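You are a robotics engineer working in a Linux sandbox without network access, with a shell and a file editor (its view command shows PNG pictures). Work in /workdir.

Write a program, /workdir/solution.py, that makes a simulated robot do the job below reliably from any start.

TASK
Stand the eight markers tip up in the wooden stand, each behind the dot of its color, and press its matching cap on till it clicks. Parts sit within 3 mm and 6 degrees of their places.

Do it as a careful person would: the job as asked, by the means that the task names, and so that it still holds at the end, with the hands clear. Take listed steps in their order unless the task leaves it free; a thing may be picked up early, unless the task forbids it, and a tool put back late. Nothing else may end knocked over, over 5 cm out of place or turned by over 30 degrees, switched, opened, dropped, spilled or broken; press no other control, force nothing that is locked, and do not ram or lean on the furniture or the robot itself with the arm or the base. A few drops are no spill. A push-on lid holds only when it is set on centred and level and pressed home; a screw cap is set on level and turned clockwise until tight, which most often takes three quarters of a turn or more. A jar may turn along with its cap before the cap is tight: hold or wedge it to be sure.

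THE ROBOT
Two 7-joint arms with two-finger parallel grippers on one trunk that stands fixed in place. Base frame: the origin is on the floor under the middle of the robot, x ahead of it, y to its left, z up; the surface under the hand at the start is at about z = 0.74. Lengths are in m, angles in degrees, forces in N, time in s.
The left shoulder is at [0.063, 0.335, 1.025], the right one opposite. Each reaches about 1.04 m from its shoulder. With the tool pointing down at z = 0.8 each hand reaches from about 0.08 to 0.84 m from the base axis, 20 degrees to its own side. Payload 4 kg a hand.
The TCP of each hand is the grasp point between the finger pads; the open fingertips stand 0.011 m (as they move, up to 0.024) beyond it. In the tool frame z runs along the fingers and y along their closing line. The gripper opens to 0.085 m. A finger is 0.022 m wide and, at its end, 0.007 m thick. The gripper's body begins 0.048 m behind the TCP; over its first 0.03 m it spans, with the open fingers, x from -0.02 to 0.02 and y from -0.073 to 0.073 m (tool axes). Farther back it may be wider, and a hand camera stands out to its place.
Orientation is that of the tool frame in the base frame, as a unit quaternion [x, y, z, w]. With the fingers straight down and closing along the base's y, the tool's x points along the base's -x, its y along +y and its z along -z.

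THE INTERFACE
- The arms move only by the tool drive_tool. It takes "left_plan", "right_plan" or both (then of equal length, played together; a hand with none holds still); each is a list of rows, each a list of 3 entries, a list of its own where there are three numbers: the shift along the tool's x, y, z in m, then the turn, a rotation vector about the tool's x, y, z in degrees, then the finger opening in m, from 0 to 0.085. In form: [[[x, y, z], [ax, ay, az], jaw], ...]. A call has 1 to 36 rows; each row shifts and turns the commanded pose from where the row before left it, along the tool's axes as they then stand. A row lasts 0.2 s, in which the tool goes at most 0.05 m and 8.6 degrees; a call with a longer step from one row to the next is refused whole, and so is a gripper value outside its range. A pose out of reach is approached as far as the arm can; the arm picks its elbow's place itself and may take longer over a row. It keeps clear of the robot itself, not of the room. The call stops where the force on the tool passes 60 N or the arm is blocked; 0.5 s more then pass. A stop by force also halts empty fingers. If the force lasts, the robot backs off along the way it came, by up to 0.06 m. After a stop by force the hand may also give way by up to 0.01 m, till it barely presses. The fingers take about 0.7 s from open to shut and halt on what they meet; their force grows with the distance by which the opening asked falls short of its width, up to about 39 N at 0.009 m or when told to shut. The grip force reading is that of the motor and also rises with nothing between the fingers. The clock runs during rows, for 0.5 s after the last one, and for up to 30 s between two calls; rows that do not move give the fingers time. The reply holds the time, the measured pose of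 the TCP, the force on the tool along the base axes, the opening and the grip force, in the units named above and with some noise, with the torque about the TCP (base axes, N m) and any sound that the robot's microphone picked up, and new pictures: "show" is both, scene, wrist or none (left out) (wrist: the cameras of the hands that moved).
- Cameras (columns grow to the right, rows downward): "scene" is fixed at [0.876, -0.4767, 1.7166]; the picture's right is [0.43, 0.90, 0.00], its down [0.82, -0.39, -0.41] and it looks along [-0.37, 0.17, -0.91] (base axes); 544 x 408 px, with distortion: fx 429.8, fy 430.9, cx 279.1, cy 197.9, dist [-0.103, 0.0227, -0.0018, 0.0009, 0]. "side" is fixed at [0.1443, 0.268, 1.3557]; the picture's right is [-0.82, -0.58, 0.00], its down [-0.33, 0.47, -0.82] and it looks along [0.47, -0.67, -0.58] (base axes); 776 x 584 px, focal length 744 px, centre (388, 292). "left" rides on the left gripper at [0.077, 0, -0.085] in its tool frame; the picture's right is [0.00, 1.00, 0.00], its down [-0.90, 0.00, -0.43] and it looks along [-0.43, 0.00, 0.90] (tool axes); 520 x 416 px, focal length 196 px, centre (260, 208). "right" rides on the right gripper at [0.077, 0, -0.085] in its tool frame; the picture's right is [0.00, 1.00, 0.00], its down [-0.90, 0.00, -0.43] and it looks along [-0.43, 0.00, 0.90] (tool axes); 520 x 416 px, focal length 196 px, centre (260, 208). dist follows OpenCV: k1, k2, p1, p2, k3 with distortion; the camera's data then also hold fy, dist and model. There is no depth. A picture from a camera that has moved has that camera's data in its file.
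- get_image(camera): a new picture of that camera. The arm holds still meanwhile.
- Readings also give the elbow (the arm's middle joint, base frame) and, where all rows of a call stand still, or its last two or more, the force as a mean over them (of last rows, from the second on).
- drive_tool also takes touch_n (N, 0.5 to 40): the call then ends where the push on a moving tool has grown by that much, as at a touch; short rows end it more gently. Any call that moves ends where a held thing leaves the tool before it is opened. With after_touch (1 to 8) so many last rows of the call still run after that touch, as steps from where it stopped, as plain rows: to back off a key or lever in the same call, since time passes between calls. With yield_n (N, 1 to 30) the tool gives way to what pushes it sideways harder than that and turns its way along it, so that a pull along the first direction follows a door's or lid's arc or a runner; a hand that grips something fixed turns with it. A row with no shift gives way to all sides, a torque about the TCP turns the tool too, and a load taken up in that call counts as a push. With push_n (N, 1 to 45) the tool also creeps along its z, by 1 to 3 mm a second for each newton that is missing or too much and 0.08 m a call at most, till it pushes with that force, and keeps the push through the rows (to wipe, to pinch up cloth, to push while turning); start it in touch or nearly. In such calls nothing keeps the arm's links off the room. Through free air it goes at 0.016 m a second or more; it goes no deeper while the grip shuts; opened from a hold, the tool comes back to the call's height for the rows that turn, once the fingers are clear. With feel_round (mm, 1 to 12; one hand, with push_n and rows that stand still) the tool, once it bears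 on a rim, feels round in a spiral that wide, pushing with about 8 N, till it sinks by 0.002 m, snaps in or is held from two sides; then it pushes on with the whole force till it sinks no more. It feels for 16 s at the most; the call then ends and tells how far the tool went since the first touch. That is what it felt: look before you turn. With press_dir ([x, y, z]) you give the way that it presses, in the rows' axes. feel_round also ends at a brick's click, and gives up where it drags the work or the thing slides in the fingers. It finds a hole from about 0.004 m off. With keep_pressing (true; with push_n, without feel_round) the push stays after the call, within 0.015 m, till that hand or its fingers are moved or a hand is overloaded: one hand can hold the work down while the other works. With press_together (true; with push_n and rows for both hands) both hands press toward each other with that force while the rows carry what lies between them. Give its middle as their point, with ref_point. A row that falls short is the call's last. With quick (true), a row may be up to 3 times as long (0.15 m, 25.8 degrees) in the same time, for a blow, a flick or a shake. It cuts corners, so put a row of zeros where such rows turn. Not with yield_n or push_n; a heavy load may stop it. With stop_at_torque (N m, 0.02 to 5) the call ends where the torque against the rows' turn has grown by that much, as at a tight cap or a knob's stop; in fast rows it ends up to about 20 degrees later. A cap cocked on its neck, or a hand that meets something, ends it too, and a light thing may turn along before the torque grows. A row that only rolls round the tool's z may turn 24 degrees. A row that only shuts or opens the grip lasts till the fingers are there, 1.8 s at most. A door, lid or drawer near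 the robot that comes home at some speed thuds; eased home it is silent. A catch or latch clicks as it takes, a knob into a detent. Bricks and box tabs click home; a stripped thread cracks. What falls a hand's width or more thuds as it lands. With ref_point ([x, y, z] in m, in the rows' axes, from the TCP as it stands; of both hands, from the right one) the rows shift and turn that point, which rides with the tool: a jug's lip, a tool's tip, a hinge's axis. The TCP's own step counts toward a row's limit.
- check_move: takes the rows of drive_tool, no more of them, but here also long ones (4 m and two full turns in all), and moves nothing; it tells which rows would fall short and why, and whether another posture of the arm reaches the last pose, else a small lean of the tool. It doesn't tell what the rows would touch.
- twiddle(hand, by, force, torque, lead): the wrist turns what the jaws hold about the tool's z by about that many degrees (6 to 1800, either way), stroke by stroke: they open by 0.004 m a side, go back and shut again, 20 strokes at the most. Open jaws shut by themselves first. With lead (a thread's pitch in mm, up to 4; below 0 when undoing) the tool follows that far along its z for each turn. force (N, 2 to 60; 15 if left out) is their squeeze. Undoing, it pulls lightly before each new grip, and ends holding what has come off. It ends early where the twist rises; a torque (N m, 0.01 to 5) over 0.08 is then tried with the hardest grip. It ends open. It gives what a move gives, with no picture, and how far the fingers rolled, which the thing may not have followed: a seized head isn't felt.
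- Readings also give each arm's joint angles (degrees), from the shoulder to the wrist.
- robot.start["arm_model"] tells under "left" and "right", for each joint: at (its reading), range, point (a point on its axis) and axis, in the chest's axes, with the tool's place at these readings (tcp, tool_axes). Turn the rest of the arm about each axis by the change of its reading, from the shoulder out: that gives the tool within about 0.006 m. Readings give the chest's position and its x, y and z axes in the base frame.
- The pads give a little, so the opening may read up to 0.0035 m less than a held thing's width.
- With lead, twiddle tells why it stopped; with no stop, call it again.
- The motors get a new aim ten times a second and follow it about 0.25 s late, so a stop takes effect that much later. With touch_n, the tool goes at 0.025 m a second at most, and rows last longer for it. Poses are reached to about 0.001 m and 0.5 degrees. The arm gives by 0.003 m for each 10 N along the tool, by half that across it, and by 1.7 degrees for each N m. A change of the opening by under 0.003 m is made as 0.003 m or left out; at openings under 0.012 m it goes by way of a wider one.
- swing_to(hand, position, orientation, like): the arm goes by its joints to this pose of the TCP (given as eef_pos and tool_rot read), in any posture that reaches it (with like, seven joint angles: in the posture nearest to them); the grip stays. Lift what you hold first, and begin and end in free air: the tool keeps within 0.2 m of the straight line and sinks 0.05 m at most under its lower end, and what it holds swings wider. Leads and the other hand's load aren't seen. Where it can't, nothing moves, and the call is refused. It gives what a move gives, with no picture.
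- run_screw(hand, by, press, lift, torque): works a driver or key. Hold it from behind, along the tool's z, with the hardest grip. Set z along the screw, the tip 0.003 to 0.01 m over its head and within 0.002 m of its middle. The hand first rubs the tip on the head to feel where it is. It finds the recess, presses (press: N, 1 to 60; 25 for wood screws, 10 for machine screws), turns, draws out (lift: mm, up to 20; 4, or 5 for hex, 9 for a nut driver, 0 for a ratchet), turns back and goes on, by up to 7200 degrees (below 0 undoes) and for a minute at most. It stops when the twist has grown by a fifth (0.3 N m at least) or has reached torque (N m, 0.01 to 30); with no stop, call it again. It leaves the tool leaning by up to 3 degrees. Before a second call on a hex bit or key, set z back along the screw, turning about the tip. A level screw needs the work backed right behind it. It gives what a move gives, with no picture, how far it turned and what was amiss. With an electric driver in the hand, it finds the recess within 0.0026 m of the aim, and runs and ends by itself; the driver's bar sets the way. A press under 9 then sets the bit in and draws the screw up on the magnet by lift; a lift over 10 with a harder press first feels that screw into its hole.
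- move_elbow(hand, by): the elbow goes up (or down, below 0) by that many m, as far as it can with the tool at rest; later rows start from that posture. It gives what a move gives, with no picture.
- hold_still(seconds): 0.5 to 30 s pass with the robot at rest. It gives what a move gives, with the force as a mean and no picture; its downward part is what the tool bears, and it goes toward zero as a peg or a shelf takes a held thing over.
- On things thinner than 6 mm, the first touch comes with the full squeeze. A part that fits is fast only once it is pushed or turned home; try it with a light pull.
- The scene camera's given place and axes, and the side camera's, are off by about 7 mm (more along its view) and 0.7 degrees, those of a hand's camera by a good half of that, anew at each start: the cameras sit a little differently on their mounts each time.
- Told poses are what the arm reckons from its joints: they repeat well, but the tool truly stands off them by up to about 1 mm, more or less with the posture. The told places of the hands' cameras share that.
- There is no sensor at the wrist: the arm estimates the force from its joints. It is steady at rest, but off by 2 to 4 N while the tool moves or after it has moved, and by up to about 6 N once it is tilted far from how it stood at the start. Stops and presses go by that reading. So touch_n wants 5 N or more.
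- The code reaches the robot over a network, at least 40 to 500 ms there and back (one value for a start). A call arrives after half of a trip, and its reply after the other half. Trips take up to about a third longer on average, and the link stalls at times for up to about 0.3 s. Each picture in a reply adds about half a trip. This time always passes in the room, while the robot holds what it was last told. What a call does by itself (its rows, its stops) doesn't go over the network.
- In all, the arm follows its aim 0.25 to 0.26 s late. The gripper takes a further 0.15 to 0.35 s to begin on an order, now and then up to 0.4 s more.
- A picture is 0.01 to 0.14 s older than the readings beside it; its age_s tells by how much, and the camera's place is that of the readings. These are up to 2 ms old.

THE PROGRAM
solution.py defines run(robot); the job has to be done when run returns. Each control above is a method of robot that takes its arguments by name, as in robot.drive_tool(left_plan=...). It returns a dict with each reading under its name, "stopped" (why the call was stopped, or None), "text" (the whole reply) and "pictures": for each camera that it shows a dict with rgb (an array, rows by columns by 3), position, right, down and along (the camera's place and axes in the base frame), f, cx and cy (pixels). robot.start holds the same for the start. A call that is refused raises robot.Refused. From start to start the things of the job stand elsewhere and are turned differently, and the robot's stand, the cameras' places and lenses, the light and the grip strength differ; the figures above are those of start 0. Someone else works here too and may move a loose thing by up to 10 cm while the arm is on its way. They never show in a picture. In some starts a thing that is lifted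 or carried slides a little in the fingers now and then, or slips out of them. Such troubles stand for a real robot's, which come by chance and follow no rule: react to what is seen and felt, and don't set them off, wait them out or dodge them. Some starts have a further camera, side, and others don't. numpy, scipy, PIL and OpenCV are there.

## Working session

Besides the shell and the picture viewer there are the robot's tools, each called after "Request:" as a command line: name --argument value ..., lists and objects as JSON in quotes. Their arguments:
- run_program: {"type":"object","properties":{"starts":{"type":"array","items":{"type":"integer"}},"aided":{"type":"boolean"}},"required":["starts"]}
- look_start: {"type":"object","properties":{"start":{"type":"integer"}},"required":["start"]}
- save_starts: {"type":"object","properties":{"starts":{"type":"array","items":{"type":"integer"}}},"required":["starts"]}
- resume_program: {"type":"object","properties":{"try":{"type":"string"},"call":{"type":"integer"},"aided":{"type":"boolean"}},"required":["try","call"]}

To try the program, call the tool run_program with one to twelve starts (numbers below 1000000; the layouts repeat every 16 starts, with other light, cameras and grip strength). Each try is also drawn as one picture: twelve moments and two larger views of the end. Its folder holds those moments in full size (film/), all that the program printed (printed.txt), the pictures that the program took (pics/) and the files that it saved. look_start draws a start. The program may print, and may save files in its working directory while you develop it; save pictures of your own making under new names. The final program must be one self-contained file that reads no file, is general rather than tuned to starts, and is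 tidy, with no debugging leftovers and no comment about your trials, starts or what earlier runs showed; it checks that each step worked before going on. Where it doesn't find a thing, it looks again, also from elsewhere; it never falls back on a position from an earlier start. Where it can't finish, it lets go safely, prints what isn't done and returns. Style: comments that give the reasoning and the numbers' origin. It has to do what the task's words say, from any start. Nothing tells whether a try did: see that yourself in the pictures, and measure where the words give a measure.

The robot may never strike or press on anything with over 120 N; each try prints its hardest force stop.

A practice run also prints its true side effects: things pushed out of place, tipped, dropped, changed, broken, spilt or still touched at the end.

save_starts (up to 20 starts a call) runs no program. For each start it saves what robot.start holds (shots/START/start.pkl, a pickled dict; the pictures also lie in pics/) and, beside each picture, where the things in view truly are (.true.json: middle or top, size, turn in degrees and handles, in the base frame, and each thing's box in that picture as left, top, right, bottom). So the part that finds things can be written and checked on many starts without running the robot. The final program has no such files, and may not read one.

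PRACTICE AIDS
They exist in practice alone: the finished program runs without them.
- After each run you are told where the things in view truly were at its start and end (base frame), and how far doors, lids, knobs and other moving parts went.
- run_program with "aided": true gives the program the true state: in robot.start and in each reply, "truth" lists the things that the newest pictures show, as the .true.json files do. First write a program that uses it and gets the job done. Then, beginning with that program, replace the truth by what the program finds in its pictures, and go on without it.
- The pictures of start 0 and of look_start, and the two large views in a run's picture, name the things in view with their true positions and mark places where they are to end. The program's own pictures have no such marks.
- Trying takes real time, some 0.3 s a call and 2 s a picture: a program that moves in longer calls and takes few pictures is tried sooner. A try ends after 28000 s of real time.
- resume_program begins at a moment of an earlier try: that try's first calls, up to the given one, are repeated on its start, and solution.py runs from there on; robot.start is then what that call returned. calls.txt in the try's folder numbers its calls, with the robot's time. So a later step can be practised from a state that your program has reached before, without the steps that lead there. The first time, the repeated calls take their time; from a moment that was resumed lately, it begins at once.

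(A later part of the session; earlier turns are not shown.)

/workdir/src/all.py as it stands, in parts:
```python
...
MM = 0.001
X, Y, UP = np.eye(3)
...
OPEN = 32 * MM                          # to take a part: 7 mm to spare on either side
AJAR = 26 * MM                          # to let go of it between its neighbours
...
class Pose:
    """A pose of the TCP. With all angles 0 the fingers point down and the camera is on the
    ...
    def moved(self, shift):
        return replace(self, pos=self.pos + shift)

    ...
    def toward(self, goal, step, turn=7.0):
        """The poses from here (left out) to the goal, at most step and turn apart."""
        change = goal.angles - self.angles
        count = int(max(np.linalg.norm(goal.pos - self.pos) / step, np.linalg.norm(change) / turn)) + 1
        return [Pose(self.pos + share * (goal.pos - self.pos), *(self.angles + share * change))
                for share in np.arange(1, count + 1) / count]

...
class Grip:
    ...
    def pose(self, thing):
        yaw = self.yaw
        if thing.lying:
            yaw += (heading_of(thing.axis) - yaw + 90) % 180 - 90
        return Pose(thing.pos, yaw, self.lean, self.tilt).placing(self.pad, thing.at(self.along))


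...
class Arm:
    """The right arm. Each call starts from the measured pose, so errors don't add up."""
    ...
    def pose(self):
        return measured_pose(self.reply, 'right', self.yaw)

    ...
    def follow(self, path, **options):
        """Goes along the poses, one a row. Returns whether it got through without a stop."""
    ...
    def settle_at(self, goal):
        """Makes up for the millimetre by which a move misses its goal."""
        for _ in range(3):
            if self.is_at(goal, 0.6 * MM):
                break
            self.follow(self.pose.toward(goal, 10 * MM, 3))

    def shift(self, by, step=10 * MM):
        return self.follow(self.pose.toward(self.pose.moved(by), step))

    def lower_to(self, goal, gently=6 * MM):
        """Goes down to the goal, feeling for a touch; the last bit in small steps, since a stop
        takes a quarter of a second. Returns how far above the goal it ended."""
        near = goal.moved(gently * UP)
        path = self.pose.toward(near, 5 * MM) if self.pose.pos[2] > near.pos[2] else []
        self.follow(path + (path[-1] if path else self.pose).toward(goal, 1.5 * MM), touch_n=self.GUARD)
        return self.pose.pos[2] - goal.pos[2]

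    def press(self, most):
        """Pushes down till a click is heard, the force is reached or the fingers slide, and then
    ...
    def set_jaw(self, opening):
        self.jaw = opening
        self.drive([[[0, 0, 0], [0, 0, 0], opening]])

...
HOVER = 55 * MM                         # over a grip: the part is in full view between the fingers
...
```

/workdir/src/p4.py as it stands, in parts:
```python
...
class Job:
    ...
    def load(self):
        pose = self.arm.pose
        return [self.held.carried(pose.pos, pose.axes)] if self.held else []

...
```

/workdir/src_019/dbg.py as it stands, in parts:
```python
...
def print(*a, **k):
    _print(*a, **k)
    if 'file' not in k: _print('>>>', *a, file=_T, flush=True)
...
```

```bash
cd /workdir && python3 - <<'E'
import re,glob,numpy as np
allf=[]
for f in sorted(glob.glob('runs/01[1-9]*/trace.txt')):
    cur=None; out=[]
    for l in open(f):
        m=re.match(r'(set_in_place|press_with_fingertips) #\d+ \[cap,(\w+)\]',l)
        if m: cur=[m.group(1)[0],m.group(2),[],False,[]]; out.append(cur); continue
        if re.match(r'\w',l) and not l.startswith('inspect'): cur=None
        m=re.match(r'\s+#\d+ t\S+ \[(.*?)\] F \[(.*?)\]',l)
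        if m and cur is not None and not cur[3]:
            F=[float(x) for x in m.group(2).split(',')]
            cur[2].append(F[2]); cur[4].append(np.hypot(*F[:2]))
            if 'snap' in l: cur[3]=True
    print(f[5:-10], ' '.join(f"{'*' if o[0]=='p' else ''}{o[1][:3]}{max(o[2]) if o[2] else 0:.0f}{'' if o[3] else '!'}" for o in out))
E
```

```text
011_start1 red25 ora24 yel25 gre21 blu24 pur15 bro16 bla19
011_start2 red12 ora16 yel17 gre19 blu18 pur25 bro16 bla21
011_start3 red24 ora24 yel26 gre22 blu14 pur18 bro15 bla26! *bla27
011_start4 red20 ora14 yel19 gre15 blu25 pur25 bro13
011_start5 red15 ora20 yel25 blu22 pur25 bla29 gre17
011_start6 red22 ora22 yel22 gre14 blu18 pur18 bro14 bla17
011_start7 red22 ora23 yel17 gre19 blu12 pur24 bro20 bla17
011_start8 bla20 bro16 pur26 blu18 gre18 yel21 ora16 red17
012_start16 red23 ora25 yel24 gre25 blu20 pur14 bro23
012_start20 red24! *red25 ora25! *ora24 yel22 gre22! *gre23 blu20 pur21 bro24 bla21
012_start21 red23 ora2! ora16 yel27 gre21 blu16 pur17 bro15 bla19
012_start25 red26 ora20 yel18 gre21 blu27 pur13 bro16 bla20
012_start26 red25 ora17 yel24 gre18 blu14 pur25! *pur27 bro25 bla14
012_start27 red21 ora12 yel12 gre13 blu16 pur19 bro24 bla15
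012_start28 red22 ora20 yel11 gre24 blu19 pur25 bro14 bla14
012_start29 red19 ora17 yel16 gre29 blu21 pur29 bro25 bla17
012_start30 bla25 bro11 pur12 blu12 gre17 yel25! *yel25 ora10 red19
012_start31 red27 ora19 yel29 gre22 blu22 pur26 bro22 bla19
013_start32 red20 ora20 yel17 gre24! *gre25 blu21 pur22 bro22 bla20
013_start33 red20 ora14 yel11 gre21 blu13 pur16 bro16 bla24
013_start34 red27 ora26! *ora29 yel23 gre16 blu25 pur18 bro20 bla20
013_start35 red18 ora16 yel17 gre19 blu20 pur25! *pur25 bro17 bla22
013_start38 red21 ora20 yel25 gre9 blu16 pur19 bro23 bla26
013_start39 red12 ora16 yel21 gre21 blu18 pur16 bro16 bla16
013_start40 bla19 bro30 pur22 blu18 gre22 yel20 ora24 red13
013_start45 red18 ora20 yel15 gre24 blu23 pur19 bro23 bla12
014_start100 red28 yel14 gre14 blu20 pur15 bro12 bla20
014_start101 red14 ora15 yel0! yel23 gre26! *gre28 blu20 pur24 bla16
014_start102 red16 yel1! gre18 blu18 pur14 bla26
014_start103 red19 ora22 yel16 gre19 blu1! blu16 pur16 bro25
014_start104 bla27 bro28 pur19 blu-2! gre0! yel20 ora15 red-0!
014_start105 red-0! red16 ora14 gre23 blu1! blu24 pur25! *pur26 bro25! *bro27 bla20
014_start106 red15 yel24! *yel28 gre14 blu18 pur13 bro20 bla15
014_start107 red16 ora1! gre14 blu21 pur16 bro20 bla0! *bla20
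015_start104 
016_start104 
017_start108 red22 ora25 gre0! gre24 blu24 pur14 bro17 bla22
017_start109 red24 ora22 yel12 blu2! blu23 pur-0! pur18 bro24 bla26
017_start110 bla12 pur25 blu14 gre12 ora14 red24
017_start111 red21 ora26 yel23 gre26 blu0! *blu20 bro0! *bro20 bla20
017_start112 red24! *red26 ora17 yel11 pur17 bro18 bla27 gre24 blu16
017_start113 red27 ora26 yel25 gre20 blu25 bla26 bro26
018_start113 red27 ora28 yel23 gre16 blu24 pur19 bro28 bla27
019_start111 pur14
```

```bash
cd /workdir && cat > /tmp/head.py <<'E'

def setup(robot, yaw, jaw):
    arm = Arm(robot); arm.jaw = jaw; arm.yaw = yaw
    def show(tag):
        r = arm.reply
        print(tag, r['right_eef_pos'], np.round(arm.pose.angles,1), 'F', r['right_contact_force'], 'Mz', r['right_moment'][2], 'w', r['right_gripper_width'], (r.get('stopped') or '')[:20], *[l for l in r['text'].split('\n') if 'heard' in l], file=F, flush=True)
    F = open('t.txt', 'w')
    d = arm.drive
    def drive(rows, **k):
        d(rows, **k); show('.')
    arm.drive = drive
    return arm, lambda *a: print(*a, file=F, flush=True)
E
cat > /tmp/t.py <<'E'

def run(robot):
    arm, say = setup(robot, 60, OPEN)
    g = Pose(np.array([0.5539, -0.3962, 0.885]), 60)
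    arm.settle_at(g.moved(30 * MM * UP)); arm.lower_to(g); arm.set_jaw(0)
    say('press with a twist')
    for _ in range(3): arm.shift(-3 * MM * UP, 1.6 * MM)
    for t in (10, 10, 10, -10, -10, -10, -10):
        arm.drive([[[0, 0, 0], [0, 0, t / 2], 0]] * 2)
        if arm.clicked: break
    arm.shift(9 * MM * UP)
    if not arm.clicked:
        say('lift and press')
        arm.shift(12 * MM * UP); arm.lower_to(g.moved(-2.5 * MM * UP)); arm.press(28)
    arm.set_jaw(AJAR); arm.shift(HOVER * UP)
E
cat src/all.py /tmp/head.py /tmp/t.py > solution.py
```

```text
(no output)
```

Request:
resume_program --try "020_start206" --call 543

```text
start 206: the program ran to its end; ended at 961 s after 26 calls; force stops 0; side effects: none; picture: runs/024_start206/film.png
truly, at the start (base frame, m): marker stand middle [0.56, -0.377, 0.756], turned 94.0 degrees; red marker middle [0.593, -0.108, 0.76], turned -90.0 degrees; orange marker middle [0.593, -0.611, 0.76], turned -90.0 degrees; yellow marker middle [0.593, -0.014, 0.76], turned -90.0 degrees; green marker middle [0.593, -0.155, 0.76], turned -90.0 degrees; blue marker middle [0.593, -0.658, 0.76], turned -90.0 degrees; purple marker middle [0.593, -0.061, 0.76], turned -90.0 degrees; brown marker middle [0.593, -0.705, 0.76], turned -90.0 degrees; black marker middle [0.593, -0.564, 0.76], turned -90.0 degrees; red marker cap middle [0.629, -0.453, 0.759], turned -98.0 degrees; orange marker cap middle [0.663, -0.226, 0.759], turned -126.0 degrees; yellow marker cap middle [0.673, -0.346, 0.759], turned -72.0 degrees; green marker cap middle [0.69, -0.584, 0.749], turned 171.0 degrees; blue marker cap middle [0.681, -0.159, 0.749], turned -7.0 degrees; purple marker cap middle [0.7, -0.434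, 0.759], turned -110.0 degrees; brown marker cap middle [0.675, -0.299, 0.759], turned -118.0 degrees
truly, at the end (base frame, m): marker stand middle [0.561, -0.377, 0.756], turned 94.0 degrees; red marker middle [0.563, -0.503, 0.807], turned -32.0 degrees; orange marker middle [0.56, -0.467, 0.807], turned -61.0 degrees; yellow marker middle [0.557, -0.432, 0.807], turned -76.0 degrees; green marker middle [0.554, -0.396, 0.807], turned -37.0 degrees; blue marker middle [0.551, -0.36, 0.807], turned -65.0 degrees; purple marker middle [0.548, -0.324, 0.807], turned -61.0 degrees; brown marker middle [0.545, -0.288, 0.807], turned -19.0 degrees; black marker middle [0.543, -0.253, 0.807], turned -20.0 degrees; red marker cap middle [0.629, -0.453, 0.759], turned -98.0 degrees; orange marker cap middle [0.663, -0.226, 0.759], turned -126.0 degrees; yellow marker cap middle [0.673, -0.346, 0.759], turned -72.0 degrees; green marker cap middle [0.554, -0.396, 0.861], turned -75.0 degrees; blue marker cap middle [0.551, -0.36, 0.86], turned -92.0 degrees; purple marker cap middle [0.548, -0.324, 0.86], turned -126.0 degrees; brown marker cap middle [0.545, -0.288, 0.86], turned -135.0 degrees
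```

```bash
cd /workdir && cat runs/024*/t.txt
```

```text
. [0.5536, -0.3964, 0.9146] [59.7 -0.   0.2] F [0.7, 0.2, -1.1] Mz -0.12 w 0.0321 
. [0.5542, -0.3955, 0.8855] [60.4  0.   0.3] F [1.1, 0.2, -0.2] Mz 0.05 w 0.0321 
. [0.5542, -0.396, 0.8855] [60.3 -0.2 -0.1] F [0.5, 0.1, 0.1] Mz -0.02 w 0.018 
press with a twist
. [0.5546, -0.3963, 0.8852] [60.3 -0.3  0. ] F [-0.1, 0.4, 5.4] Mz -0.02 w 0.018 
. [0.5545, -0.3965, 0.8851] [60.4 -0.1 -0.1] F [0.0, 0.9, 10.8] Mz -0.07 w 0.018 
. [0.5549, -0.3963, 0.885] [60.3 -0.  -0.3] F [-0.3, 0.2, 16.1] Mz -0.07 w 0.018 
. [0.5552, -0.3963, 0.8851] [50.6 -0.1 -0.3] F [-0.2, -0.3, 16.2] Mz -0.14 w 0.018 
. [0.5551, -0.3963, 0.885] [40.4  0.3 -0.2] F [-0.3, -0.2, 15.2] Mz -0.07 w 0.018 
. [0.5554, -0.3962, 0.885] [30.4  0.1 -0.3] F [-0.4, 0.9, 15.1] Mz -0.23 w 0.018 
. [0.5553, -0.3959, 0.8849] [40.3  0.2 -0.5] F [1.0, 0.3, 15.8] Mz -0.06 w 0.018 
. [0.5555, -0.3962, 0.8849] [50.2  0.1 -0.3] F [-0.2, 0.4, 15.4] Mz -0.18 w 0.018 
. [0.5557, -0.3959, 0.8849] [60.3  0.1 -0.3] F [0.6, 0.6, 15.8] Mz -0.04 w 0.018 
. [0.5562, -0.3963, 0.8849] [70.2 -0.1 -0.2] F [-1.1, 0.6, 15.5] Mz -0.18 w 0.018 
. [0.5545, -0.3955, 0.8852] [70.2 -0.2 -0.1] F [1.0, 0.1, -0.6] Mz -0.21 w 0.018 
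lift and press
. [0.5546, -0.396, 0.8976] [70.2 -0.3 -0.1] F [0.8, 0.9, -0.5] Mz -0.27 w 0.018 
. [0.554, -0.3967, 0.8851] [60.4  0.4 -0.1] F [0.8, 0.7, 5.8] Mz 0.14 w 0.018 
. [0.5545, -0.3965, 0.885] [60.   0.3 -0. ] F [0.3, 0.6, 10.6] Mz -0.03 w 0.018 
. [0.5545, -0.3966, 0.8849] [60.   0.3 -0. ] F [-0.3, 0.6, 16.1] Mz -0.04 w 0.018 
. [0.5551, -0.3971, 0.8847] [60.   0.3 -0.2] F [-0.4, 0.7, 21.0] Mz -0.01 w 0.018 
. [0.5557, -0.397, 0.8831] [60.   0.3 -0.2] F [-0.7, 1.0, 23.1] Mz -0.05 w 0.018 
. [0.5551, -0.3966, 0.8799] [60.   0.3 -0.2] F [-0.9, 0.9, 23.0] Mz 0.0 w 0.018 
. [0.5554, -0.3967, 0.8777] [60.   0.4 -0.1] F [-1.0, 0.8, 24.3] Mz 0.11 w 0.018 
. [0.5553, -0.3968, 0.8754] [60.   0.4 -0.1] F [-1.1, 1.2, 26.5] Mz 0.09 w 0.018 
. [0.5547, -0.3958, 0.8758] [60.   0.2 -0.1] F [1.3, 0.5, 6.3] Mz 0.03 w 0.018 
. [0.5547, -0.3962, 0.8759] [60.   0.1  0.1] F [1.1, 0.6, -0.3] Mz -0.05 w 0.0261 
. [0.5535, -0.3964, 0.9275] [60.   0.2  0. ] F [0.3, 0.2, -0.6] Mz -0.3 w 0.0261 
```

```bash
cd /workdir && cat > /tmp/t.py <<'E'

def run(robot):
    arm, say = setup(robot, 60, OPEN)
    arm.set_jaw(0)
    for yaw, dx, dy in (90, -3, 0), (90, 3, 0), (0, 0, 0), (90, 0, 3), (45, 0, -2):
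        say('fingertips', yaw, dx, dy)
        g = Pose(np.array([0.5538 + dx * MM, -0.3962 + dy * MM, 0.902]), yaw)
        arm.follow(arm.pose.toward(g.moved(20 * MM * UP), 20 * MM)); arm.settle_at(g.moved(12 * MM * UP)); arm.lower_to(g)
        arm.press(48)
        arm.shift(15 * MM * UP)
        if arm.clicked: break
E
cat src/all.py /tmp/head.py /tmp/t.py > solution.py
```

```text
(no output)
```

Request:
resume_program --try "020_start206" --call 543

```text
start 206: the program ran to its end; ended at 1020 s after 79 calls; force stops 0; side effects: none; picture: runs/025_start206/film.png
truly, at the start (base frame, m): marker stand middle [0.56, -0.377, 0.756], turned 94.0 degrees; red marker middle [0.593, -0.108, 0.76], turned -90.0 degrees; orange marker middle [0.593, -0.611, 0.76], turned -90.0 degrees; yellow marker middle [0.593, -0.014, 0.76], turned -90.0 degrees; green marker middle [0.593, -0.155, 0.76], turned -90.0 degrees; blue marker middle [0.593, -0.658, 0.76], turned -90.0 degrees; purple marker middle [0.593, -0.061, 0.76], turned -90.0 degrees; brown marker middle [0.593, -0.705, 0.76], turned -90.0 degrees; black marker middle [0.593, -0.564, 0.76], turned -90.0 degrees; red marker cap middle [0.629, -0.453, 0.759], turned -98.0 degrees; orange marker cap middle [0.663, -0.226, 0.759], turned -126.0 degrees; yellow marker cap middle [0.673, -0.346, 0.759], turned -72.0 degrees; green marker cap middle [0.69, -0.584, 0.749], turned 171.0 degrees; blue marker cap middle [0.681, -0.159, 0.749], turned -7.0 degrees; purple marker cap middle [0.7, -0.434, 0.759], turned -110.0 degrees; brown marker cap middle [0.675, -0.299, 0.759], turned -118.0 degrees
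truly, at the end (base frame, m): marker stand middle [0.561, -0.377, 0.756], turned 94.0 degrees; red marker middle [0.563, -0.503, 0.807], turned -32.0 degrees; orange marker middle [0.56, -0.467, 0.807], turned -61.0 degrees; yellow marker middle [0.557, -0.432, 0.807], turned -76.0 degrees; green marker middle [0.554, -0.395, 0.807], turned -33.0 degrees; blue marker middle [0.551, -0.36, 0.807], turned -65.0 degrees; purple marker middle [0.548, -0.324, 0.807], turned -61.0 degrees; brown marker middle [0.545, -0.288, 0.807], turned -19.0 degrees; black marker middle [0.543, -0.253, 0.807], turned -20.0 degrees; red marker cap middle [0.629, -0.453, 0.759], turned -98.0 degrees; orange marker cap middle [0.663, -0.226, 0.759], turned -126.0 degrees; yellow marker cap middle [0.673, -0.346, 0.759], turned -72.0 degrees; green marker cap middle [0.554, -0.396, 0.861], turned -75.0 degrees; blue marker cap middle [0.551, -0.36, 0.86], turned -92.0 degrees; purple marker cap middle [0.548, -0.324, 0.86], turned -126.0 degrees; brown marker cap middle [0.545, -0.288, 0.86], turned -135.0 degrees
```

```bash
cd /workdir && cat runs/025*/t.txt
```

```text
. [0.5533, -0.3961, 0.9276] [59.7 -0.6 -0.1] F [0.7, 0.3, -1.3] Mz -0.08 w 0.0 
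fingertips 90 -3 0
. [0.5508, -0.3965, 0.922] [90.2 -0.1  0.1] F [0.5, 0.7, 0.3] Mz -0.02 w 0.0 
. [0.5506, -0.3958, 0.9137] [90.2 -0.1  0.2] F [0.5, 0.2, -0.1] Mz -0.05 w 0.0 
. [0.5516, -0.3968, 0.9041] [89.7 -0.2 -0.2] F [1.4, 0.6, 3.0] Mz 0.02 w 0.0 
. [0.5518, -0.3971, 0.9039] [89.8  0.  -0.3] F [1.1, 0.6, 8.4] Mz -0.08 w 0.0 
. [0.5525, -0.3967, 0.9038] [89.7  0.  -0.5] F [0.8, 0.1, 13.6] Mz -0.07 w 0.0 
. [0.5529, -0.3971, 0.9036] [89.8  0.  -0.6] F [0.8, 0.3, 19.1] Mz -0.06 w 0.0 
. [0.5535, -0.3977, 0.9037] [89.8  0.2 -0.8] F [0.7, 0.4, 22.7] Mz -0.1 w 0.0 
. [0.554, -0.3974, 0.9036] [89.7  0.  -1. ] F [0.2, 0.4, 27.7] Mz -0.09 w 0.0 
. [0.5545, -0.3978, 0.9034] [89.8  0.1 -1.1] F [-0.1, 0.7, 33.1] Mz -0.09 w 0.0 
. [0.555, -0.3977, 0.9033] [89.7  0.  -1.3] F [-0.3, 0.5, 38.2] Mz -0.1 w 0.0 
. [0.5561, -0.3981, 0.9033] [89.7  0.1 -1.5] F [-0.6, 0.2, 43.2] Mz -0.05 w 0.0 
. [0.5564, -0.3986, 0.9033] [89.7  0.1 -1.7] F [-0.6, -0.1, 47.5] Mz -0.11 w 0.0 
. [0.5569, -0.3988, 0.9032] [89.7  0.2 -1.8] F [-0.5, 0.3, 53.4] Mz -0.11 w 0.0 
. [0.5522, -0.3963, 0.904] [89.7 -0.1 -0.2] F [1.0, 0.2, 6.3] Mz -0.12 w 0.0 
. [0.552, -0.3959, 0.9167] [89.7 -0.1 -0.1] F [0.2, 0.3, -0.6] Mz -0.15 w 0.0 
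fingertips 90 3 0
. [0.5563, -0.3969, 0.9211] [90.2  0.2  0.1] F [0.2, -0.3, -0.2] Mz -0.16 w 0.0 
. [0.5574, -0.3962, 0.9145] [90.1  0.2  0.1] F [1.3, -0.1, -0.3] Mz -0.1 w 0.0 
. [0.5564, -0.3965, 0.9142] [90.2 -0.2 -0.1] F [1.2, 0.0, 0.5] Mz -0.22 w 0.0 
. [0.5577, -0.3957, 0.9041] [89.6 -0.3 -0.2] F [0.4, 0.5, 4.3] Mz -0.14 w 0.0 
. [0.5585, -0.3958, 0.9039] [89.6 -0.3 -0.3] F [0.9, 0.2, 9.4] Mz -0.1 w 0.0 
. [0.5587, -0.3961, 0.9037] [89.6 -0.3 -0.6] F [0.7, 0.2, 14.7] Mz -0.07 w 0.0 
. [0.5599, -0.3964, 0.9036] [89.6 -0.2 -0.8] F [0.8, 0.2, 19.6] Mz -0.17 w 0.0 
. [0.5603, -0.3969, 0.9035] [89.7 -0.2 -1.1] F [1.7, 0.2, 24.9] Mz -0.13 w 0.0 
. [0.5611, -0.397, 0.9035] [89.7 -0.2 -1.1] F [2.2, 0.6, 30.1] Mz -0.18 w 0.0 
. [0.5614, -0.3967, 0.9034] [89.7 -0.1 -1.2] F [1.8, 0.2, 33.6] Mz -0.19 w 0.0 
. [0.5625, -0.3972, 0.9033] [89.7  0.  -1.5] F [2.1, 0.5, 38.2] Mz -0.15 w 0.0 
. [0.5629, -0.3972, 0.9032] [89.7  0.  -1.6] F [2.2, 0.4, 43.4] Mz -0.15 w 0.0 
. [0.5639, -0.3978, 0.9028] [89.7  0.  -1.8] F [2.5, 0.4, 48.0] Mz -0.1 w 0.0 
. [0.5581, -0.3963, 0.9042] [89.7 -0.1 -0.2] F [1.6, -0.9, 5.4] Mz -0.32 w 0.0 
. [0.5579, -0.3954, 0.9158] [89.6 -0.1 -0.1] F [1.3, -0.7, -1.7] Mz -0.2 w 0.0 
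fingertips 0 0 0
. [0.5542, -0.3955, 0.9225] [0.1 0.  0. ] F [0.1, 0.0, -1.1] Mz -0.15 w 0.0 
. [0.5531, -0.3974, 0.9136] [ 0.3 -0.1  0. ] F [0.7, -0.2, -0.6] Mz 0.05 w 0.0 
. [0.5538, -0.3961, 0.9139] [-0.2  0.   0. ] F [1.0, -0.7, -1.1] Mz -0.1 w 0.0 
. [0.5547, -0.3962, 0.9041] [-0.2  0.   0. ] F [1.0, -0.5, 2.9] Mz -0.07 w 0.0 
. [0.5551, -0.3959, 0.904] [-0.2  0.1  0. ] F [0.9, -0.5, 8.1] Mz -0.08 w 0.0 
. [0.5549, -0.3965, 0.9038] [-0.2  0.2  0. ] F [0.7, -0.9, 13.1] Mz -0.04 w 0.0 
. [0.5556, -0.3965, 0.9037] [-0.2  0.2 -0.1] F [0.2, -0.4, 19.0] Mz -0.1 w 0.0 
. [0.556, -0.397, 0.9036] [-0.2  0.3 -0.1] F [-0.1, -0.2, 24.3] Mz -0.1 w 0.0 
. [0.5563, -0.3972, 0.9036] [-0.2  0.5 -0.1] F [-0.1, -0.1, 27.7] Mz -0.1 w 0.0 
. [0.557, -0.3981, 0.9036] [-0.2  0.6 -0.1] F [-0.5, 0.4, 33.4] Mz -0.15 w 0.0 
. [0.557, -0.3985, 0.9035] [-0.2  0.7 -0.1] F [-0.6, -0.1, 38.7] Mz -0.14 w 0.0 
. [0.557, -0.3986, 0.9034] [-0.3  0.8 -0.2] F [-0.8, -0.1, 43.7] Mz -0.15 w 0.0 
. [0.5574, -0.3993, 0.9031] [-0.3  0.9 -0.2] F [-1.4, -0.1, 49.5] Mz -0.15 w 0.0 
. [0.5546, -0.3963, 0.904] [-0.2  0.1  0. ] F [1.2, 0.0, 5.5] Mz -0.17 w 0.0 
. [0.5544, -0.3962, 0.9163] [-0.2  0.   0. ] F [1.0, -1.0, -1.2] Mz -0.21 w 0.0 
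fingertips 90 0 3
. [0.5539, -0.3935, 0.9216] [90.3 -0.2  0. ] F [-0.5, -0.4, -1.2] Mz -0.09 w 0.0 
. [0.5537, -0.3926, 0.9134] [89.6 -0.2 -0. ] F [0.5, 0.0, 0.1] Mz -0.03 w 0.0 
. [0.5545, -0.3934, 0.9143] [90.2  0.4  0.1] F [0.7, -0.2, 0.4] Mz -0.07 w 0.0 
. [0.5531, -0.3937, 0.9142] [90.1 -0.1  0.1] F [0.5, -0.3, -0.2] Mz -0.18 w 0.0 
. [0.5541, -0.3929, 0.9041] [90.1  0.1 -0.1] F [0.8, 0.0, 3.0] Mz -0.1 w 0.0 
. [0.5546, -0.3928, 0.9039] [90.2 -0.  -0.5] F [0.4, -0.1, 7.8] Mz -0.08 w 0.0 
. [0.5557, -0.3931, 0.9038] [90.2 -0.1 -0.6] F [-0.1, -0.2, 12.9] Mz -0.08 w 0.0 
. [0.5561, -0.394, 0.9037] [90.2 -0.2 -0.8] F [-0.2, 0.2, 18.0] Mz -0.11 w 0.0 
. [0.5566, -0.394, 0.9036] [90.2 -0.1 -1.1] F [0.0, 0.1, 23.0] Mz -0.13 w 0.0 
. [0.5576, -0.3941, 0.9034] [90.2 -0.1 -1.2] F [-0.1, 0.6, 28.4] Mz -0.14 w 0.0 
. [0.5581, -0.3939, 0.9033] [90.2 -0.1 -1.4] F [-0.3, 0.4, 31.8] Mz -0.16 w 0.0 
. [0.5591, -0.3944, 0.9033] [90.2 -0.1 -1.5] F [-0.2, 0.7, 39.0] Mz -0.22 w 0.0 
. [0.5598, -0.394, 0.9033] [90.2 -0.1 -1.7] F [0.0, 0.8, 42.1] Mz -0.2 w 0.0 
. [0.5608, -0.3947, 0.9032] [90.2 -0.1 -1.9] F [0.4, 1.4, 47.3] Mz -0.19 w 0.0 
. [0.5613, -0.3951, 0.9031] [90.2 -0.2 -2.1] F [0.6, 1.2, 52.0] Mz -0.19 w 0.0 
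. [0.556, -0.3932, 0.904] [90.2 -0.1 -0.4] F [1.2, -0.7, 5.4] Mz -0.05 w 0.0 
. [0.5558, -0.3925, 0.9159] [90.2 -0.  -0.3] F [0.4, 0.0, -1.2] Mz -0.32 w 0.0 
fingertips 45 0 -2
. [0.5532, -0.3988, 0.9226] [44.9  0.   0. ] F [0.7, -0.3, -0.6] Mz -0.09 w 0.0 
. [0.5534, -0.3977, 0.9131] [44.8 -0.1  0. ] F [1.3, 0.4, -0.2] Mz -0.15 w 0.0 
. [0.5541, -0.3987, 0.9149] [45.3  0.   0. ] F [1.0, 0.1, -0.8] Mz -0.22 w 0.0 
. [0.5538, -0.3976, 0.9138] [44.8  0.   0. ] F [1.2, -0.1, -0.1] Mz -0.18 w 0.0 
. [0.5544, -0.3984, 0.9041] [44.8  0.1 -0. ] F [1.1, -0.1, 4.1] Mz -0.09 w 0.0 
. [0.5548, -0.3993, 0.904] [44.8  0.2 -0.2] F [0.9, -0.1, 9.8] Mz -0.09 w 0.0 
. [0.5553, -0.3999, 0.9038] [44.8  0.3 -0.4] F [0.3, -0.2, 15.1] Mz -0.09 w 0.0 
. [0.5561, -0.3993, 0.9038] [44.8  0.3 -0.5] F [0.1, -0.5, 20.1] Mz -0.12 w 0.0 
. [0.5566, -0.4004, 0.9035] [44.8  0.5 -0.6] F [0.6, 0.1, 25.4] Mz -0.16 w 0.0 
. [0.5571, -0.4004, 0.9034] [44.8  0.6 -0.7] F [0.6, -0.2, 30.1] Mz -0.16 w 0.0 
. [0.5577, -0.401, 0.9033] [44.8  0.7 -0.9] F [0.4, -0.3, 35.8] Mz -0.17 w 0.0 
. [0.5579, -0.4012, 0.9033] [44.8  0.7 -1. ] F [0.6, -0.6, 39.0] Mz -0.17 w 0.0 
. [0.5585, -0.4019, 0.9031] [44.7  0.8 -1.1] F [-0.2, -0.7, 44.2] Mz -0.18 w 0.0 
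. [0.559, -0.4025, 0.9029] [44.7  0.9 -1.2] F [0.4, -0.9, 49.6] Mz -0.18 w 0.0 
. [0.5552, -0.3987, 0.9041] [44.8  0.2 -0.1] F [1.7, 0.6, 5.5] Mz -0.1 w 0.0 
. [0.555, -0.3988, 0.9158] [44.8 -0.  -0.1] F [0.8, 0.6, -0.3] Mz -0.15 w 0.0 
```

```bash
cd /workdir && python3 - <<'E'
import pickle,re
for run in '014_start101 014_start105 014_start106 017_start112 017_start111'.split():
    log=pickle.load(open(f'runs/{run}/log.pkl','rb'))
    for l in open(f'runs/{run}/trace.txt'):
        m=re.match(r'press_with_fingertips #(\d+) \[cap,(\w+)\]',l)
        if m:
            n=int(m.group(1)); c=m.group(2)
            for name,kw,e in log[n-2:n+22]:
                ts=[t for t in (e.get('truth') or []) if t['name'].startswith(c)]
                if e['pictures'] and ts: print(run,c,[(t['centre'],t['yaw'],t['tilt']) for t in ts])
E
python3 - <<'E'
import cv2,numpy as np
a=[cv2.resize(cv2.imread(f'/workdir/runs/020_start206/pics/{n}_right.png')[y:y+110,x:x+150],None,fx=5,fy=5,interpolation=cv2.INTER_CUBIC) for n,x,y in ((571,190,160),(578,190,190),(617,250,140),(619,130,140))]
cv2.imwrite('/workdir/v/a.png',np.vstack([np.hstack(a[:2]),np.hstack(a[2:])]))
E
```

```text
014_start101 green [([0.626, -0.358, 0.807], -36.0, 0), ([0.626, -0.359, 0.861], -161.0, 0)]
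014_start101 green [([0.626, -0.358, 0.807], -36.0, 0), ([0.626, -0.359, 0.861], -161.0, 0)]
014_start101 green [([0.626, -0.358, 0.807], -36.0, 0), ([0.626, -0.358, 0.86], -161.0, 0)]
014_start101 green [([0.626, -0.358, 0.807], -36.0, 0), ([0.626, -0.358, 0.86], -161.0, 0)]
014_start105 purple [([0.57, -0.462, 0.807], 36.0, 0), ([0.57, -0.462, 0.861], -30.0, 0)]
014_start105 purple [([0.57, -0.462, 0.807], 36.0, 0), ([0.57, -0.462, 0.861], -30.0, 0)]
014_start105 purple [([0.57, -0.462, 0.807], 36.0, 0), ([0.57, -0.462, 0.86], -30.0, 0)]
014_start105 purple [([0.57, -0.462, 0.807], 36.0, 0), ([0.57, -0.462, 0.86], -30.0, 0)]
014_start105 brown [([0.571, -0.498, 0.807], -34.0, 0), ([0.571, -0.498, 0.861], -134.0, 0)]
014_start105 brown [([0.571, -0.498, 0.807], -34.0, 0), ([0.571, -0.498, 0.861], -134.0, 0)]
014_start105 brown [([0.571, -0.498, 0.807], -34.0, 0), ([0.571, -0.498, 0.86], -134.0, 0)]
014_start105 brown [([0.571, -0.498, 0.807], -34.0, 0), ([0.571, -0.498, 0.86], -134.0, 0)]
014_start106 yellow [([0.512, -0.318, 0.807], -19.0, 0), ([0.512, -0.318, 0.861], 55.0, 0)]
014_start106 yellow [([0.512, -0.318, 0.807], -19.0, 0), ([0.512, -0.318, 0.861], 55.0, 0)]
014_start106 yellow [([0.512, -0.318, 0.807], -19.0, 0), ([0.512, -0.318, 0.86], 55.0, 0)]
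014_start106 yellow [([0.512, -0.318, 0.807], -19.0, 0), ([0.512, -0.318, 0.86], 55.0, 0)]
017_start112 red [([0.588, -0.249, 0.807], 19.0, 0), ([0.589, -0.249, 0.861], -151.0, 0)]
017_start112 red [([0.588, -0.249, 0.807], 19.0, 0), ([0.589, -0.249, 0.861], -151.0, 0)]
017_start112 red [([0.589, -0.249, 0.807], 18.0, 0), ([0.589, -0.249, 0.86], -151.0, 0)]
017_start112 red [([0.589, -0.249, 0.807], 18.0, 0), ([0.589, -0.249, 0.86], -151.0, 0)]
017_start111 blue [([0.515, -0.377, 0.807], -62.0, 0), ([0.512, -0.379, 0.867], -70.0, 10)]
017_start111 blue [([0.515, -0.377, 0.807], -62.0, 0), ([0.512, -0.379, 0.867], -70.0, 10)]
017_start111 blue [([0.515, -0.377, 0.807], -62.0, 0), ([0.515, -0.377, 0.86], -58.0, 0)]
017_start111 blue [([0.515, -0.377, 0.807], -62.0, 0), ([0.515, -0.377, 0.86], -58.0, 0)]
017_start111 brown [([0.494, -0.446, 0.807], -37.0, 0), ([0.494, -0.446, 0.861], -134.0, 0)]
017_start111 brown [([0.494, -0.446, 0.807], -37.0, 0), ([0.494, -0.446, 0.861], -134.0, 0)]
017_start111 brown [([0.494, -0.446, 0.807], -37.0, 0), ([0.494, -0.446, 0.86], -134.0, 0)]
017_start111 brown [([0.494, -0.446, 0.807], -37.0, 0), ([0.494, -0.446, 0.86], -134.0, 0)]
```

View /workdir/v/a.png

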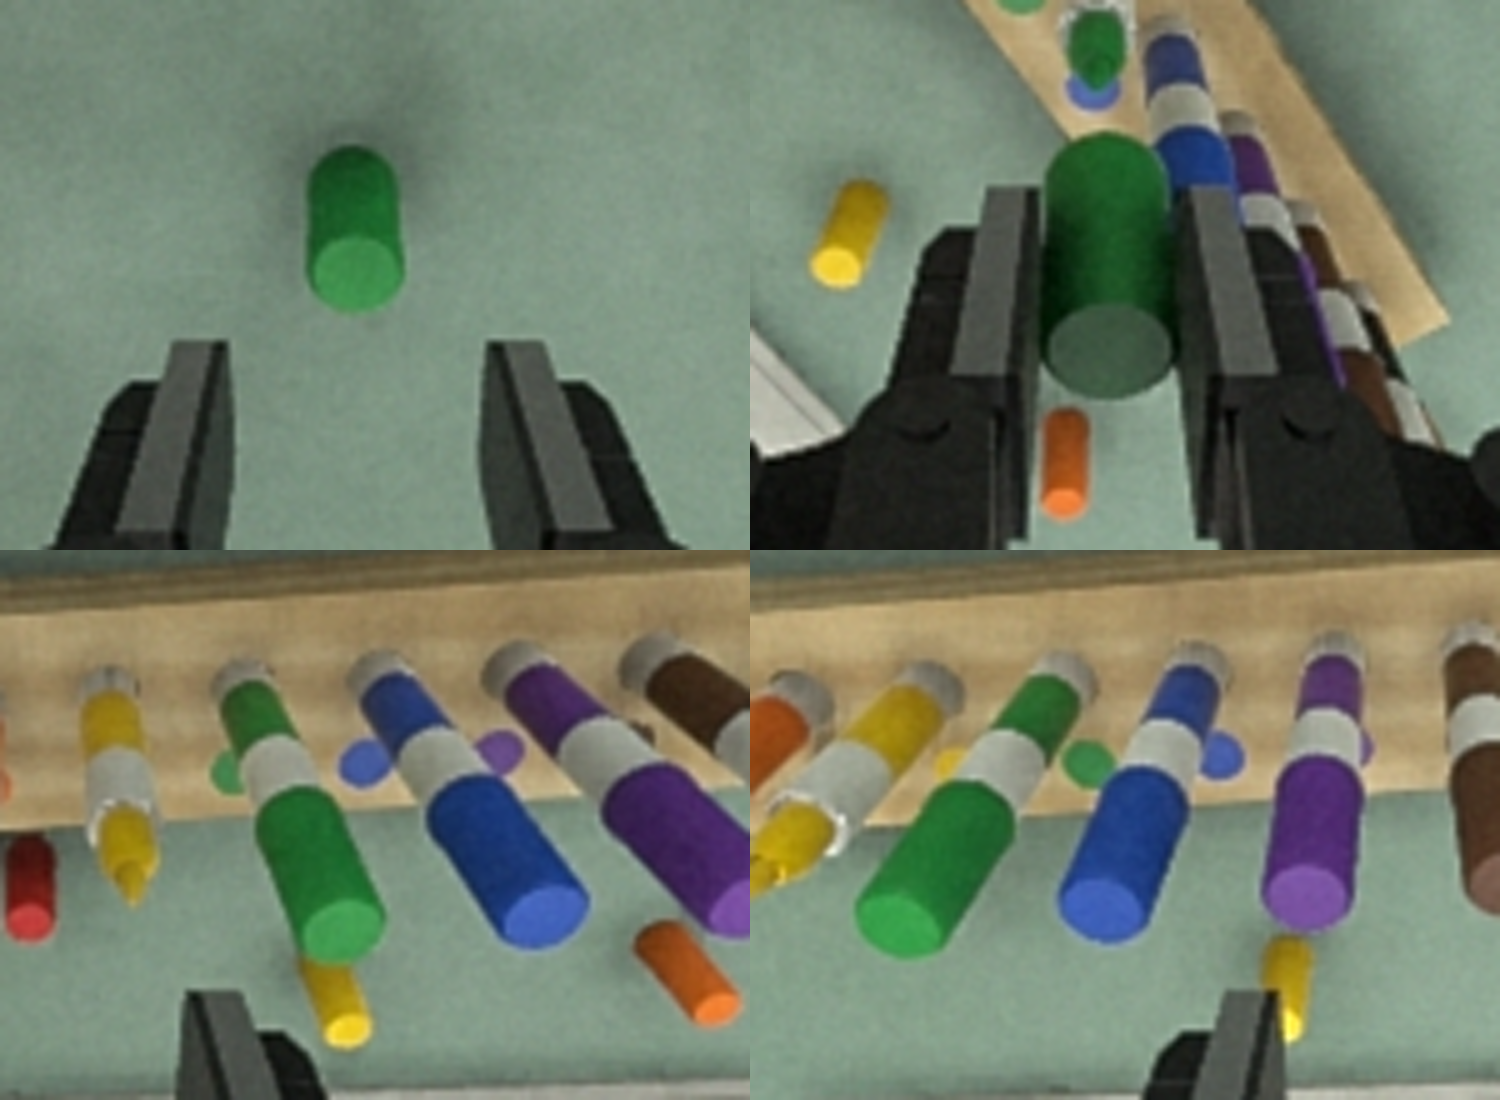

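```bash
cd /workdir && cat > /tmp/t.py <<'E'

def run(robot):
    arm, say = setup(robot, 60, OPEN)
    g = Pose(np.array([0.5539, -0.3962, 0.885]), 60)
    def tips():
        arm.set_jaw(0)
        t = Pose(np.array([0.5538, -0.3962, 0.902]), 60)
        arm.follow(arm.pose.toward(t.moved(12 * MM * UP), 20 * MM)); arm.lower_to(t)
        arm.press(36)
        arm.shift(15 * MM * UP); arm.set_jaw(OPEN)
    for lift, turn in (5, 17), (50, 0), (50, 37):
        say('lift', lift, 'turn', turn)
        arm.settle_at(g.moved(30 * MM * UP)); arm.lower_to(g); arm.set_jaw(0)
        arm.shift(lift * MM * UP)
        h = replace(g, yaw=60 + turn)
        arm.settle_at(h.moved(lift * MM * UP)); arm.lower_to(h.moved(-2.5 * MM * UP)); arm.press(22)
        arm.set_jaw(AJAR); arm.shift(HOVER * UP)
        if arm.clicked: break
        say('tips'); tips()
        if arm.clicked: break
E
cat src/all.py /tmp/head.py /tmp/t.py > solution.py
```

```text
(no output)
```

Request:
resume_program --try "020_start206" --call 543

```text
start 206: the program ran to its end; ended at 1041 s after 85 calls; force stops 0; side effects: none; picture: runs/026_start206/film.png
truly, at the start (base frame, m): marker stand middle [0.56, -0.377, 0.756], turned 94.0 degrees; red marker middle [0.593, -0.108, 0.76], turned -90.0 degrees; orange marker middle [0.593, -0.611, 0.76], turned -90.0 degrees; yellow marker middle [0.593, -0.014, 0.76], turned -90.0 degrees; green marker middle [0.593, -0.155, 0.76], turned -90.0 degrees; blue marker middle [0.593, -0.658, 0.76], turned -90.0 degrees; purple marker middle [0.593, -0.061, 0.76], turned -90.0 degrees; brown marker middle [0.593, -0.705, 0.76], turned -90.0 degrees; black marker middle [0.593, -0.564, 0.76], turned -90.0 degrees; red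 marker cap middle [0.629, -0.453, 0.759], turned -98.0 degrees; orange marker cap middle [0.663, -0.226, 0.759], turned -126.0 degrees; yellow marker cap middle [0.673, -0.346, 0.759], turned -72.0 degrees; green marker cap middle [0.69, -0.584, 0.749], turned 171.0 degrees; blue marker cap middle [0.681, -0.159, 0.749], turned -7.0 degrees; purple marker cap middle [0.7, -0.434, 0.759], turned -110.0 degrees; brown marker cap middle [0.675, -0.299, 0.759], turned -118.0 degrees
truly, at the end (base frame, m): marker stand middle [0.561, -0.377, 0.756], turned 94.0 degrees; red marker middle [0.563, -0.503, 0.807], turned -32.0 degrees; orange marker middle [0.56, -0.467, 0.807], turned -61.0 degrees; yellow marker middle [0.557, -0.432, 0.807], turned -76.0 degrees; green marker middle [0.554, -0.396, 0.807], turned 22.0 degrees; blue marker middle [0.551, -0.36, 0.807], turned -65.0 degrees; purple marker middle [0.548, -0.324, 0.807], turned -61.0 degrees; brown marker middle [0.545, -0.288, 0.807], turned -19.0 degrees; black marker middle [0.543, -0.252, 0.807], turned -20.0 degrees; red marker cap middle [0.629, -0.453, 0.759], turned -98.0 degrees; orange marker cap middle [0.663, -0.226, 0.759], turned -126.0 degrees; yellow marker cap middle [0.673, -0.346, 0.759], turned -72.0 degrees; green marker cap middle [0.554, -0.396, 0.861], turned -19.0 degrees; blue marker cap middle [0.551, -0.36, 0.86], turned -92.0 degrees; purple marker cap middle [0.548, -0.324, 0.86], turned -126.0 degrees; brown marker cap middle [0.545, -0.288, 0.86], turned -135.0 degrees
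```

```bash
cd /workdir && cat runs/026*/t.txt | awk '/^lift|^tips|heard/ {print; next} {split($0,a,"F \\["); split(a[2],b,"[],]"); if (b[3]>20) print}'
```

```text
lift 5 turn 17
. [0.5567, -0.397, 0.8842] [77.4  0.3  0.2] F [-0.1, 0.9, 23.1] Mz -0.13 w 0.018 
tips
. [0.5566, -0.3983, 0.9038] [59.7  0.4 -0.7] F [0.7, 0.1, 22.8] Mz -0.05 w 0.0 
. [0.5567, -0.3981, 0.9036] [59.6  0.4 -0.9] F [0.5, -0.3, 27.5] Mz -0.09 w 0.0 
. [0.5582, -0.3989, 0.9032] [59.6  0.6 -1.1] F [0.5, -0.3, 32.9] Mz -0.08 w 0.0 
. [0.5586, -0.3992, 0.9033] [59.6  0.6 -1.3] F [0.6, -0.4, 37.9] Mz -0.14 w 0.0 
lift 50 turn 0
. [0.5557, -0.3966, 0.8847] [60.1  0.2 -0.3] F [-1.0, 0.6, 21.8] Mz -0.07 w 0.0183 
. [0.556, -0.3964, 0.8825] [60.   0.3 -0.3] F [-0.1, 0.1, 22.5] Mz 0.0 w 0.0189 
tips
. [0.5564, -0.3978, 0.9038] [59.7  0.3 -0.3] F [0.5, 0.1, 22.5] Mz -0.09 w 0.0 
. [0.5573, -0.3973, 0.9037] [59.8  0.4 -0.5] F [0.3, 0.1, 27.3] Mz -0.03 w 0.0 
. [0.5578, -0.3977, 0.9036] [59.8  0.4 -0.6] F [0.6, -0.2, 32.5] Mz -0.03 w 0.0 
. [0.5583, -0.3984, 0.9032] [59.7  0.5 -0.8] F [0.4, -0.6, 37.6] Mz -0.04 w 0.0 
lift 50 turn 37
. [0.5557, -0.3975, 0.8847] [96.6  0.1 -0.4] F [-1.3, 0.8, 20.7] Mz -0.08 w 0.0183 
. [0.5559, -0.3977, 0.8831] [96.6 -0.1 -0.6] F [-0.9, 0.7, 22.9] Mz -0.06 w 0.0183 
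tips
. [0.5556, -0.3982, 0.9037] [60.3  0.3 -0.3] F [0.1, -0.2, 24.1] Mz -0.07 w 0.0 
. [0.5561, -0.3984, 0.9034] [60.3  0.4 -0.4] F [-0.1, -0.4, 27.7] Mz -0.03 w 0.0 
. [0.5571, -0.3983, 0.9031] [60.3  0.4 -0.6] F [-0.8, -0.7, 33.5] Mz -0.06 w 0.0 
. [0.5575, -0.3987, 0.903] [60.3  0.5 -0.7] F [-0.9, -0.4, 38.3] Mz -0.1 w 0.0 
```

```bash
cd /workdir && cat > /tmp/t.py <<'E'

def run(robot):
    arm, say = setup(robot, 60, OPEN if robot.start['right_gripper_width'] > 0.025 else 0)
    def truth():
        for t in robot.get_image(camera='scene')['truth']:
            if 'green' in t['name']: print(t['name'], t['centre'], t['yaw'], t['tilt'])
    g = Pose(np.array([0.5539, -0.3962, 0.885]), 60)
    if arm.jaw: arm.settle_at(g.moved(30 * MM * UP)); arm.lower_to(g); arm.set_jaw(0)
    truth(); arm.shift(15 * MM * UP); truth()
E
cat src/all.py /tmp/head.py /tmp/t.py > solution.py
```

```text
(no output)
```

Request:
resume_program --try "020_start206" --call 543 --aided true

```text
start 206: the program ran to its end; ended at 936 s after 6 calls; force stops 0; side effects: marker green cap is still touched; picture: runs/027_start206/film.png
truly, at the start (base frame, m): marker stand middle [0.56, -0.377, 0.756], turned 94.0 degrees; red marker middle [0.593, -0.108, 0.76], turned -90.0 degrees; orange marker middle [0.593, -0.611, 0.76], turned -90.0 degrees; yellow marker middle [0.593, -0.014, 0.76], turned -90.0 degrees; green marker middle [0.593, -0.155, 0.76], turned -90.0 degrees; blue marker middle [0.593, -0.658, 0.76], turned -90.0 degrees; purple marker middle [0.593, -0.061, 0.76], turned -90.0 degrees; brown marker middle [0.593, -0.705, 0.76], turned -90.0 degrees; black marker middle [0.593, -0.564, 0.76], turned -90.0 degrees; red marker cap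 middle [0.629, -0.453, 0.759], turned -98.0 degrees; orange marker cap middle [0.663, -0.226, 0.759], turned -126.0 degrees; yellow marker cap middle [0.673, -0.346, 0.759], turned -72.0 degrees; green marker cap middle [0.69, -0.584, 0.749], turned 171.0 degrees; blue marker cap middle [0.681, -0.159, 0.749], turned -7.0 degrees; purple marker cap middle [0.7, -0.434, 0.759], turned -110.0 degrees; brown marker cap middle [0.675, -0.299, 0.759], turned -118.0 degrees
truly, at the end (base frame, m): marker stand middle [0.56, -0.377, 0.756], turned 94.0 degrees; red marker middle [0.562, -0.503, 0.807], turned -32.0 degrees; orange marker middle [0.56, -0.467, 0.807], turned -61.0 degrees; yellow marker middle [0.557, -0.432, 0.807], turned -76.0 degrees; green marker middle [0.554, -0.396, 0.822], turned -33.0 degrees; blue marker middle [0.551, -0.36, 0.807], turned -65.0 degrees; purple marker middle [0.548, -0.324, 0.807], turned -61.0 degrees; brown marker middle [0.545, -0.288, 0.807], turned -19.0 degrees; black marker middle [0.543, -0.253, 0.807], turned -20.0 degrees; red marker cap middle [0.629, -0.453, 0.759], turned -98.0 degrees; orange marker cap middle [0.663, -0.226, 0.759], turned -126.0 degrees; yellow marker cap middle [0.673, -0.346, 0.759], turned -72.0 degrees; green marker cap middle [0.554, -0.396, 0.876], turned -75.0 degrees; blue marker cap middle [0.551, -0.36, 0.86], turned -92.0 degrees; purple marker cap middle [0.548, -0.324, 0.86], turned -126.0 degrees; brown marker cap middle [0.545, -0.288, 0.86], turned -135.0 degrees
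green marker [0.554, -0.396, 0.807] -33.0 0
green marker cap [0.554, -0.396, 0.861] -75.0 0
green marker [0.554, -0.396, 0.822] -33.0 0
green marker cap [0.554, -0.396, 0.876] -75.0 0
```

Request:
resume_program --try "020_start206" --call 531 --aided true

```text
start 206: the program ran to its end; ended at 918 s after 3 calls; force stops 0; side effects: marker green cap is still touched; picture: runs/028_start206/film.png
truly, at the start (base frame, m): marker stand middle [0.56, -0.377, 0.756], turned 94.0 degrees; red marker middle [0.593, -0.108, 0.76], turned -90.0 degrees; orange marker middle [0.593, -0.611, 0.76], turned -90.0 degrees; yellow marker middle [0.593, -0.014, 0.76], turned -90.0 degrees; green marker middle [0.593, -0.155, 0.76], turned -90.0 degrees; blue marker middle [0.593, -0.658, 0.76], turned -90.0 degrees; purple marker middle [0.593, -0.061, 0.76], turned -90.0 degrees; brown marker middle [0.593, -0.705, 0.76], turned -90.0 degrees; black marker middle [0.593, -0.564, 0.76], turned -90.0 degrees; red marker cap middle [0.629, -0.453, 0.759], turned -98.0 degrees; orange marker cap middle [0.663, -0.226, 0.759], turned -126.0 degrees; yellow marker cap middle [0.673, -0.346, 0.759], turned -72.0 degrees; green marker cap middle [0.69, -0.584, 0.749], turned 171.0 degrees; blue marker cap middle [0.681, -0.159, 0.749], turned -7.0 degrees; purple marker cap middle [0.7, -0.434, 0.759], turned -110.0 degrees; brown marker cap middle [0.675, -0.299, 0.759], turned -118.0 degrees
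truly, at the end (base frame, m): marker stand middle [0.56, -0.377, 0.756], turned 94.0 degrees; red marker middle [0.562, -0.503, 0.807], turned -32.0 degrees; orange marker middle [0.56, -0.467, 0.807], turned -61.0 degrees; yellow marker middle [0.557, -0.432, 0.807], turned -76.0 degrees; green marker middle [0.554, -0.395, 0.807], turned -34.0 degrees; blue marker middle [0.551, -0.36, 0.807], turned -65.0 degrees; purple marker middle [0.548, -0.324, 0.807], turned -61.0 degrees; brown marker middle [0.545, -0.288, 0.807], turned -19.0 degrees; black marker middle [0.543, -0.253, 0.807], turned -20.0 degrees; red marker cap middle [0.629, -0.453, 0.759], turned -98.0 degrees; orange marker cap middle [0.663, -0.226, 0.759], turned -126.0 degrees; yellow marker cap middle [0.673, -0.346, 0.759], turned -72.0 degrees; green marker cap middle [0.554, -0.395, 0.875], turned -74.0 degrees; blue marker cap middle [0.551, -0.36, 0.86], turned -92.0 degrees; purple marker cap middle [0.548, -0.324, 0.86], turned -126.0 degrees; brown marker cap middle [0.545, -0.288, 0.86], turned -135.0 degrees
green marker [0.554, -0.395, 0.807] -34.0 0
green marker cap [0.555, -0.395, 0.861] -74.0 1
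green marker [0.554, -0.395, 0.807] -34.0 0
green marker cap [0.554, -0.395, 0.875] -74.0 1
```

```bash
cd /workdir && cat > /tmp/t.py <<'E'

def run(robot):
    arm, say = setup(robot, 60, 0)
    def truth(tag):
        print(tag, [(t['centre'], t['yaw'], t['tilt']) for t in robot.get_image(camera='scene')['truth'] if 'green' in t['name']])
    g = arm.pose
    for n in 1, 2, 3, 4, 5:
        for _ in range(n): arm.shift(-3 * MM * UP, 1.6 * MM)
        f = arm.push
        arm.shift((3 * n + 12) * MM * UP); truth(f'after {f} clicked {arm.clicked}')
        arm.lower_to(g.moved(-1.5 * MM * UP))
E
cat src/all.py /tmp/head.py /tmp/t.py > solution.py
```

```text
(no output)
```

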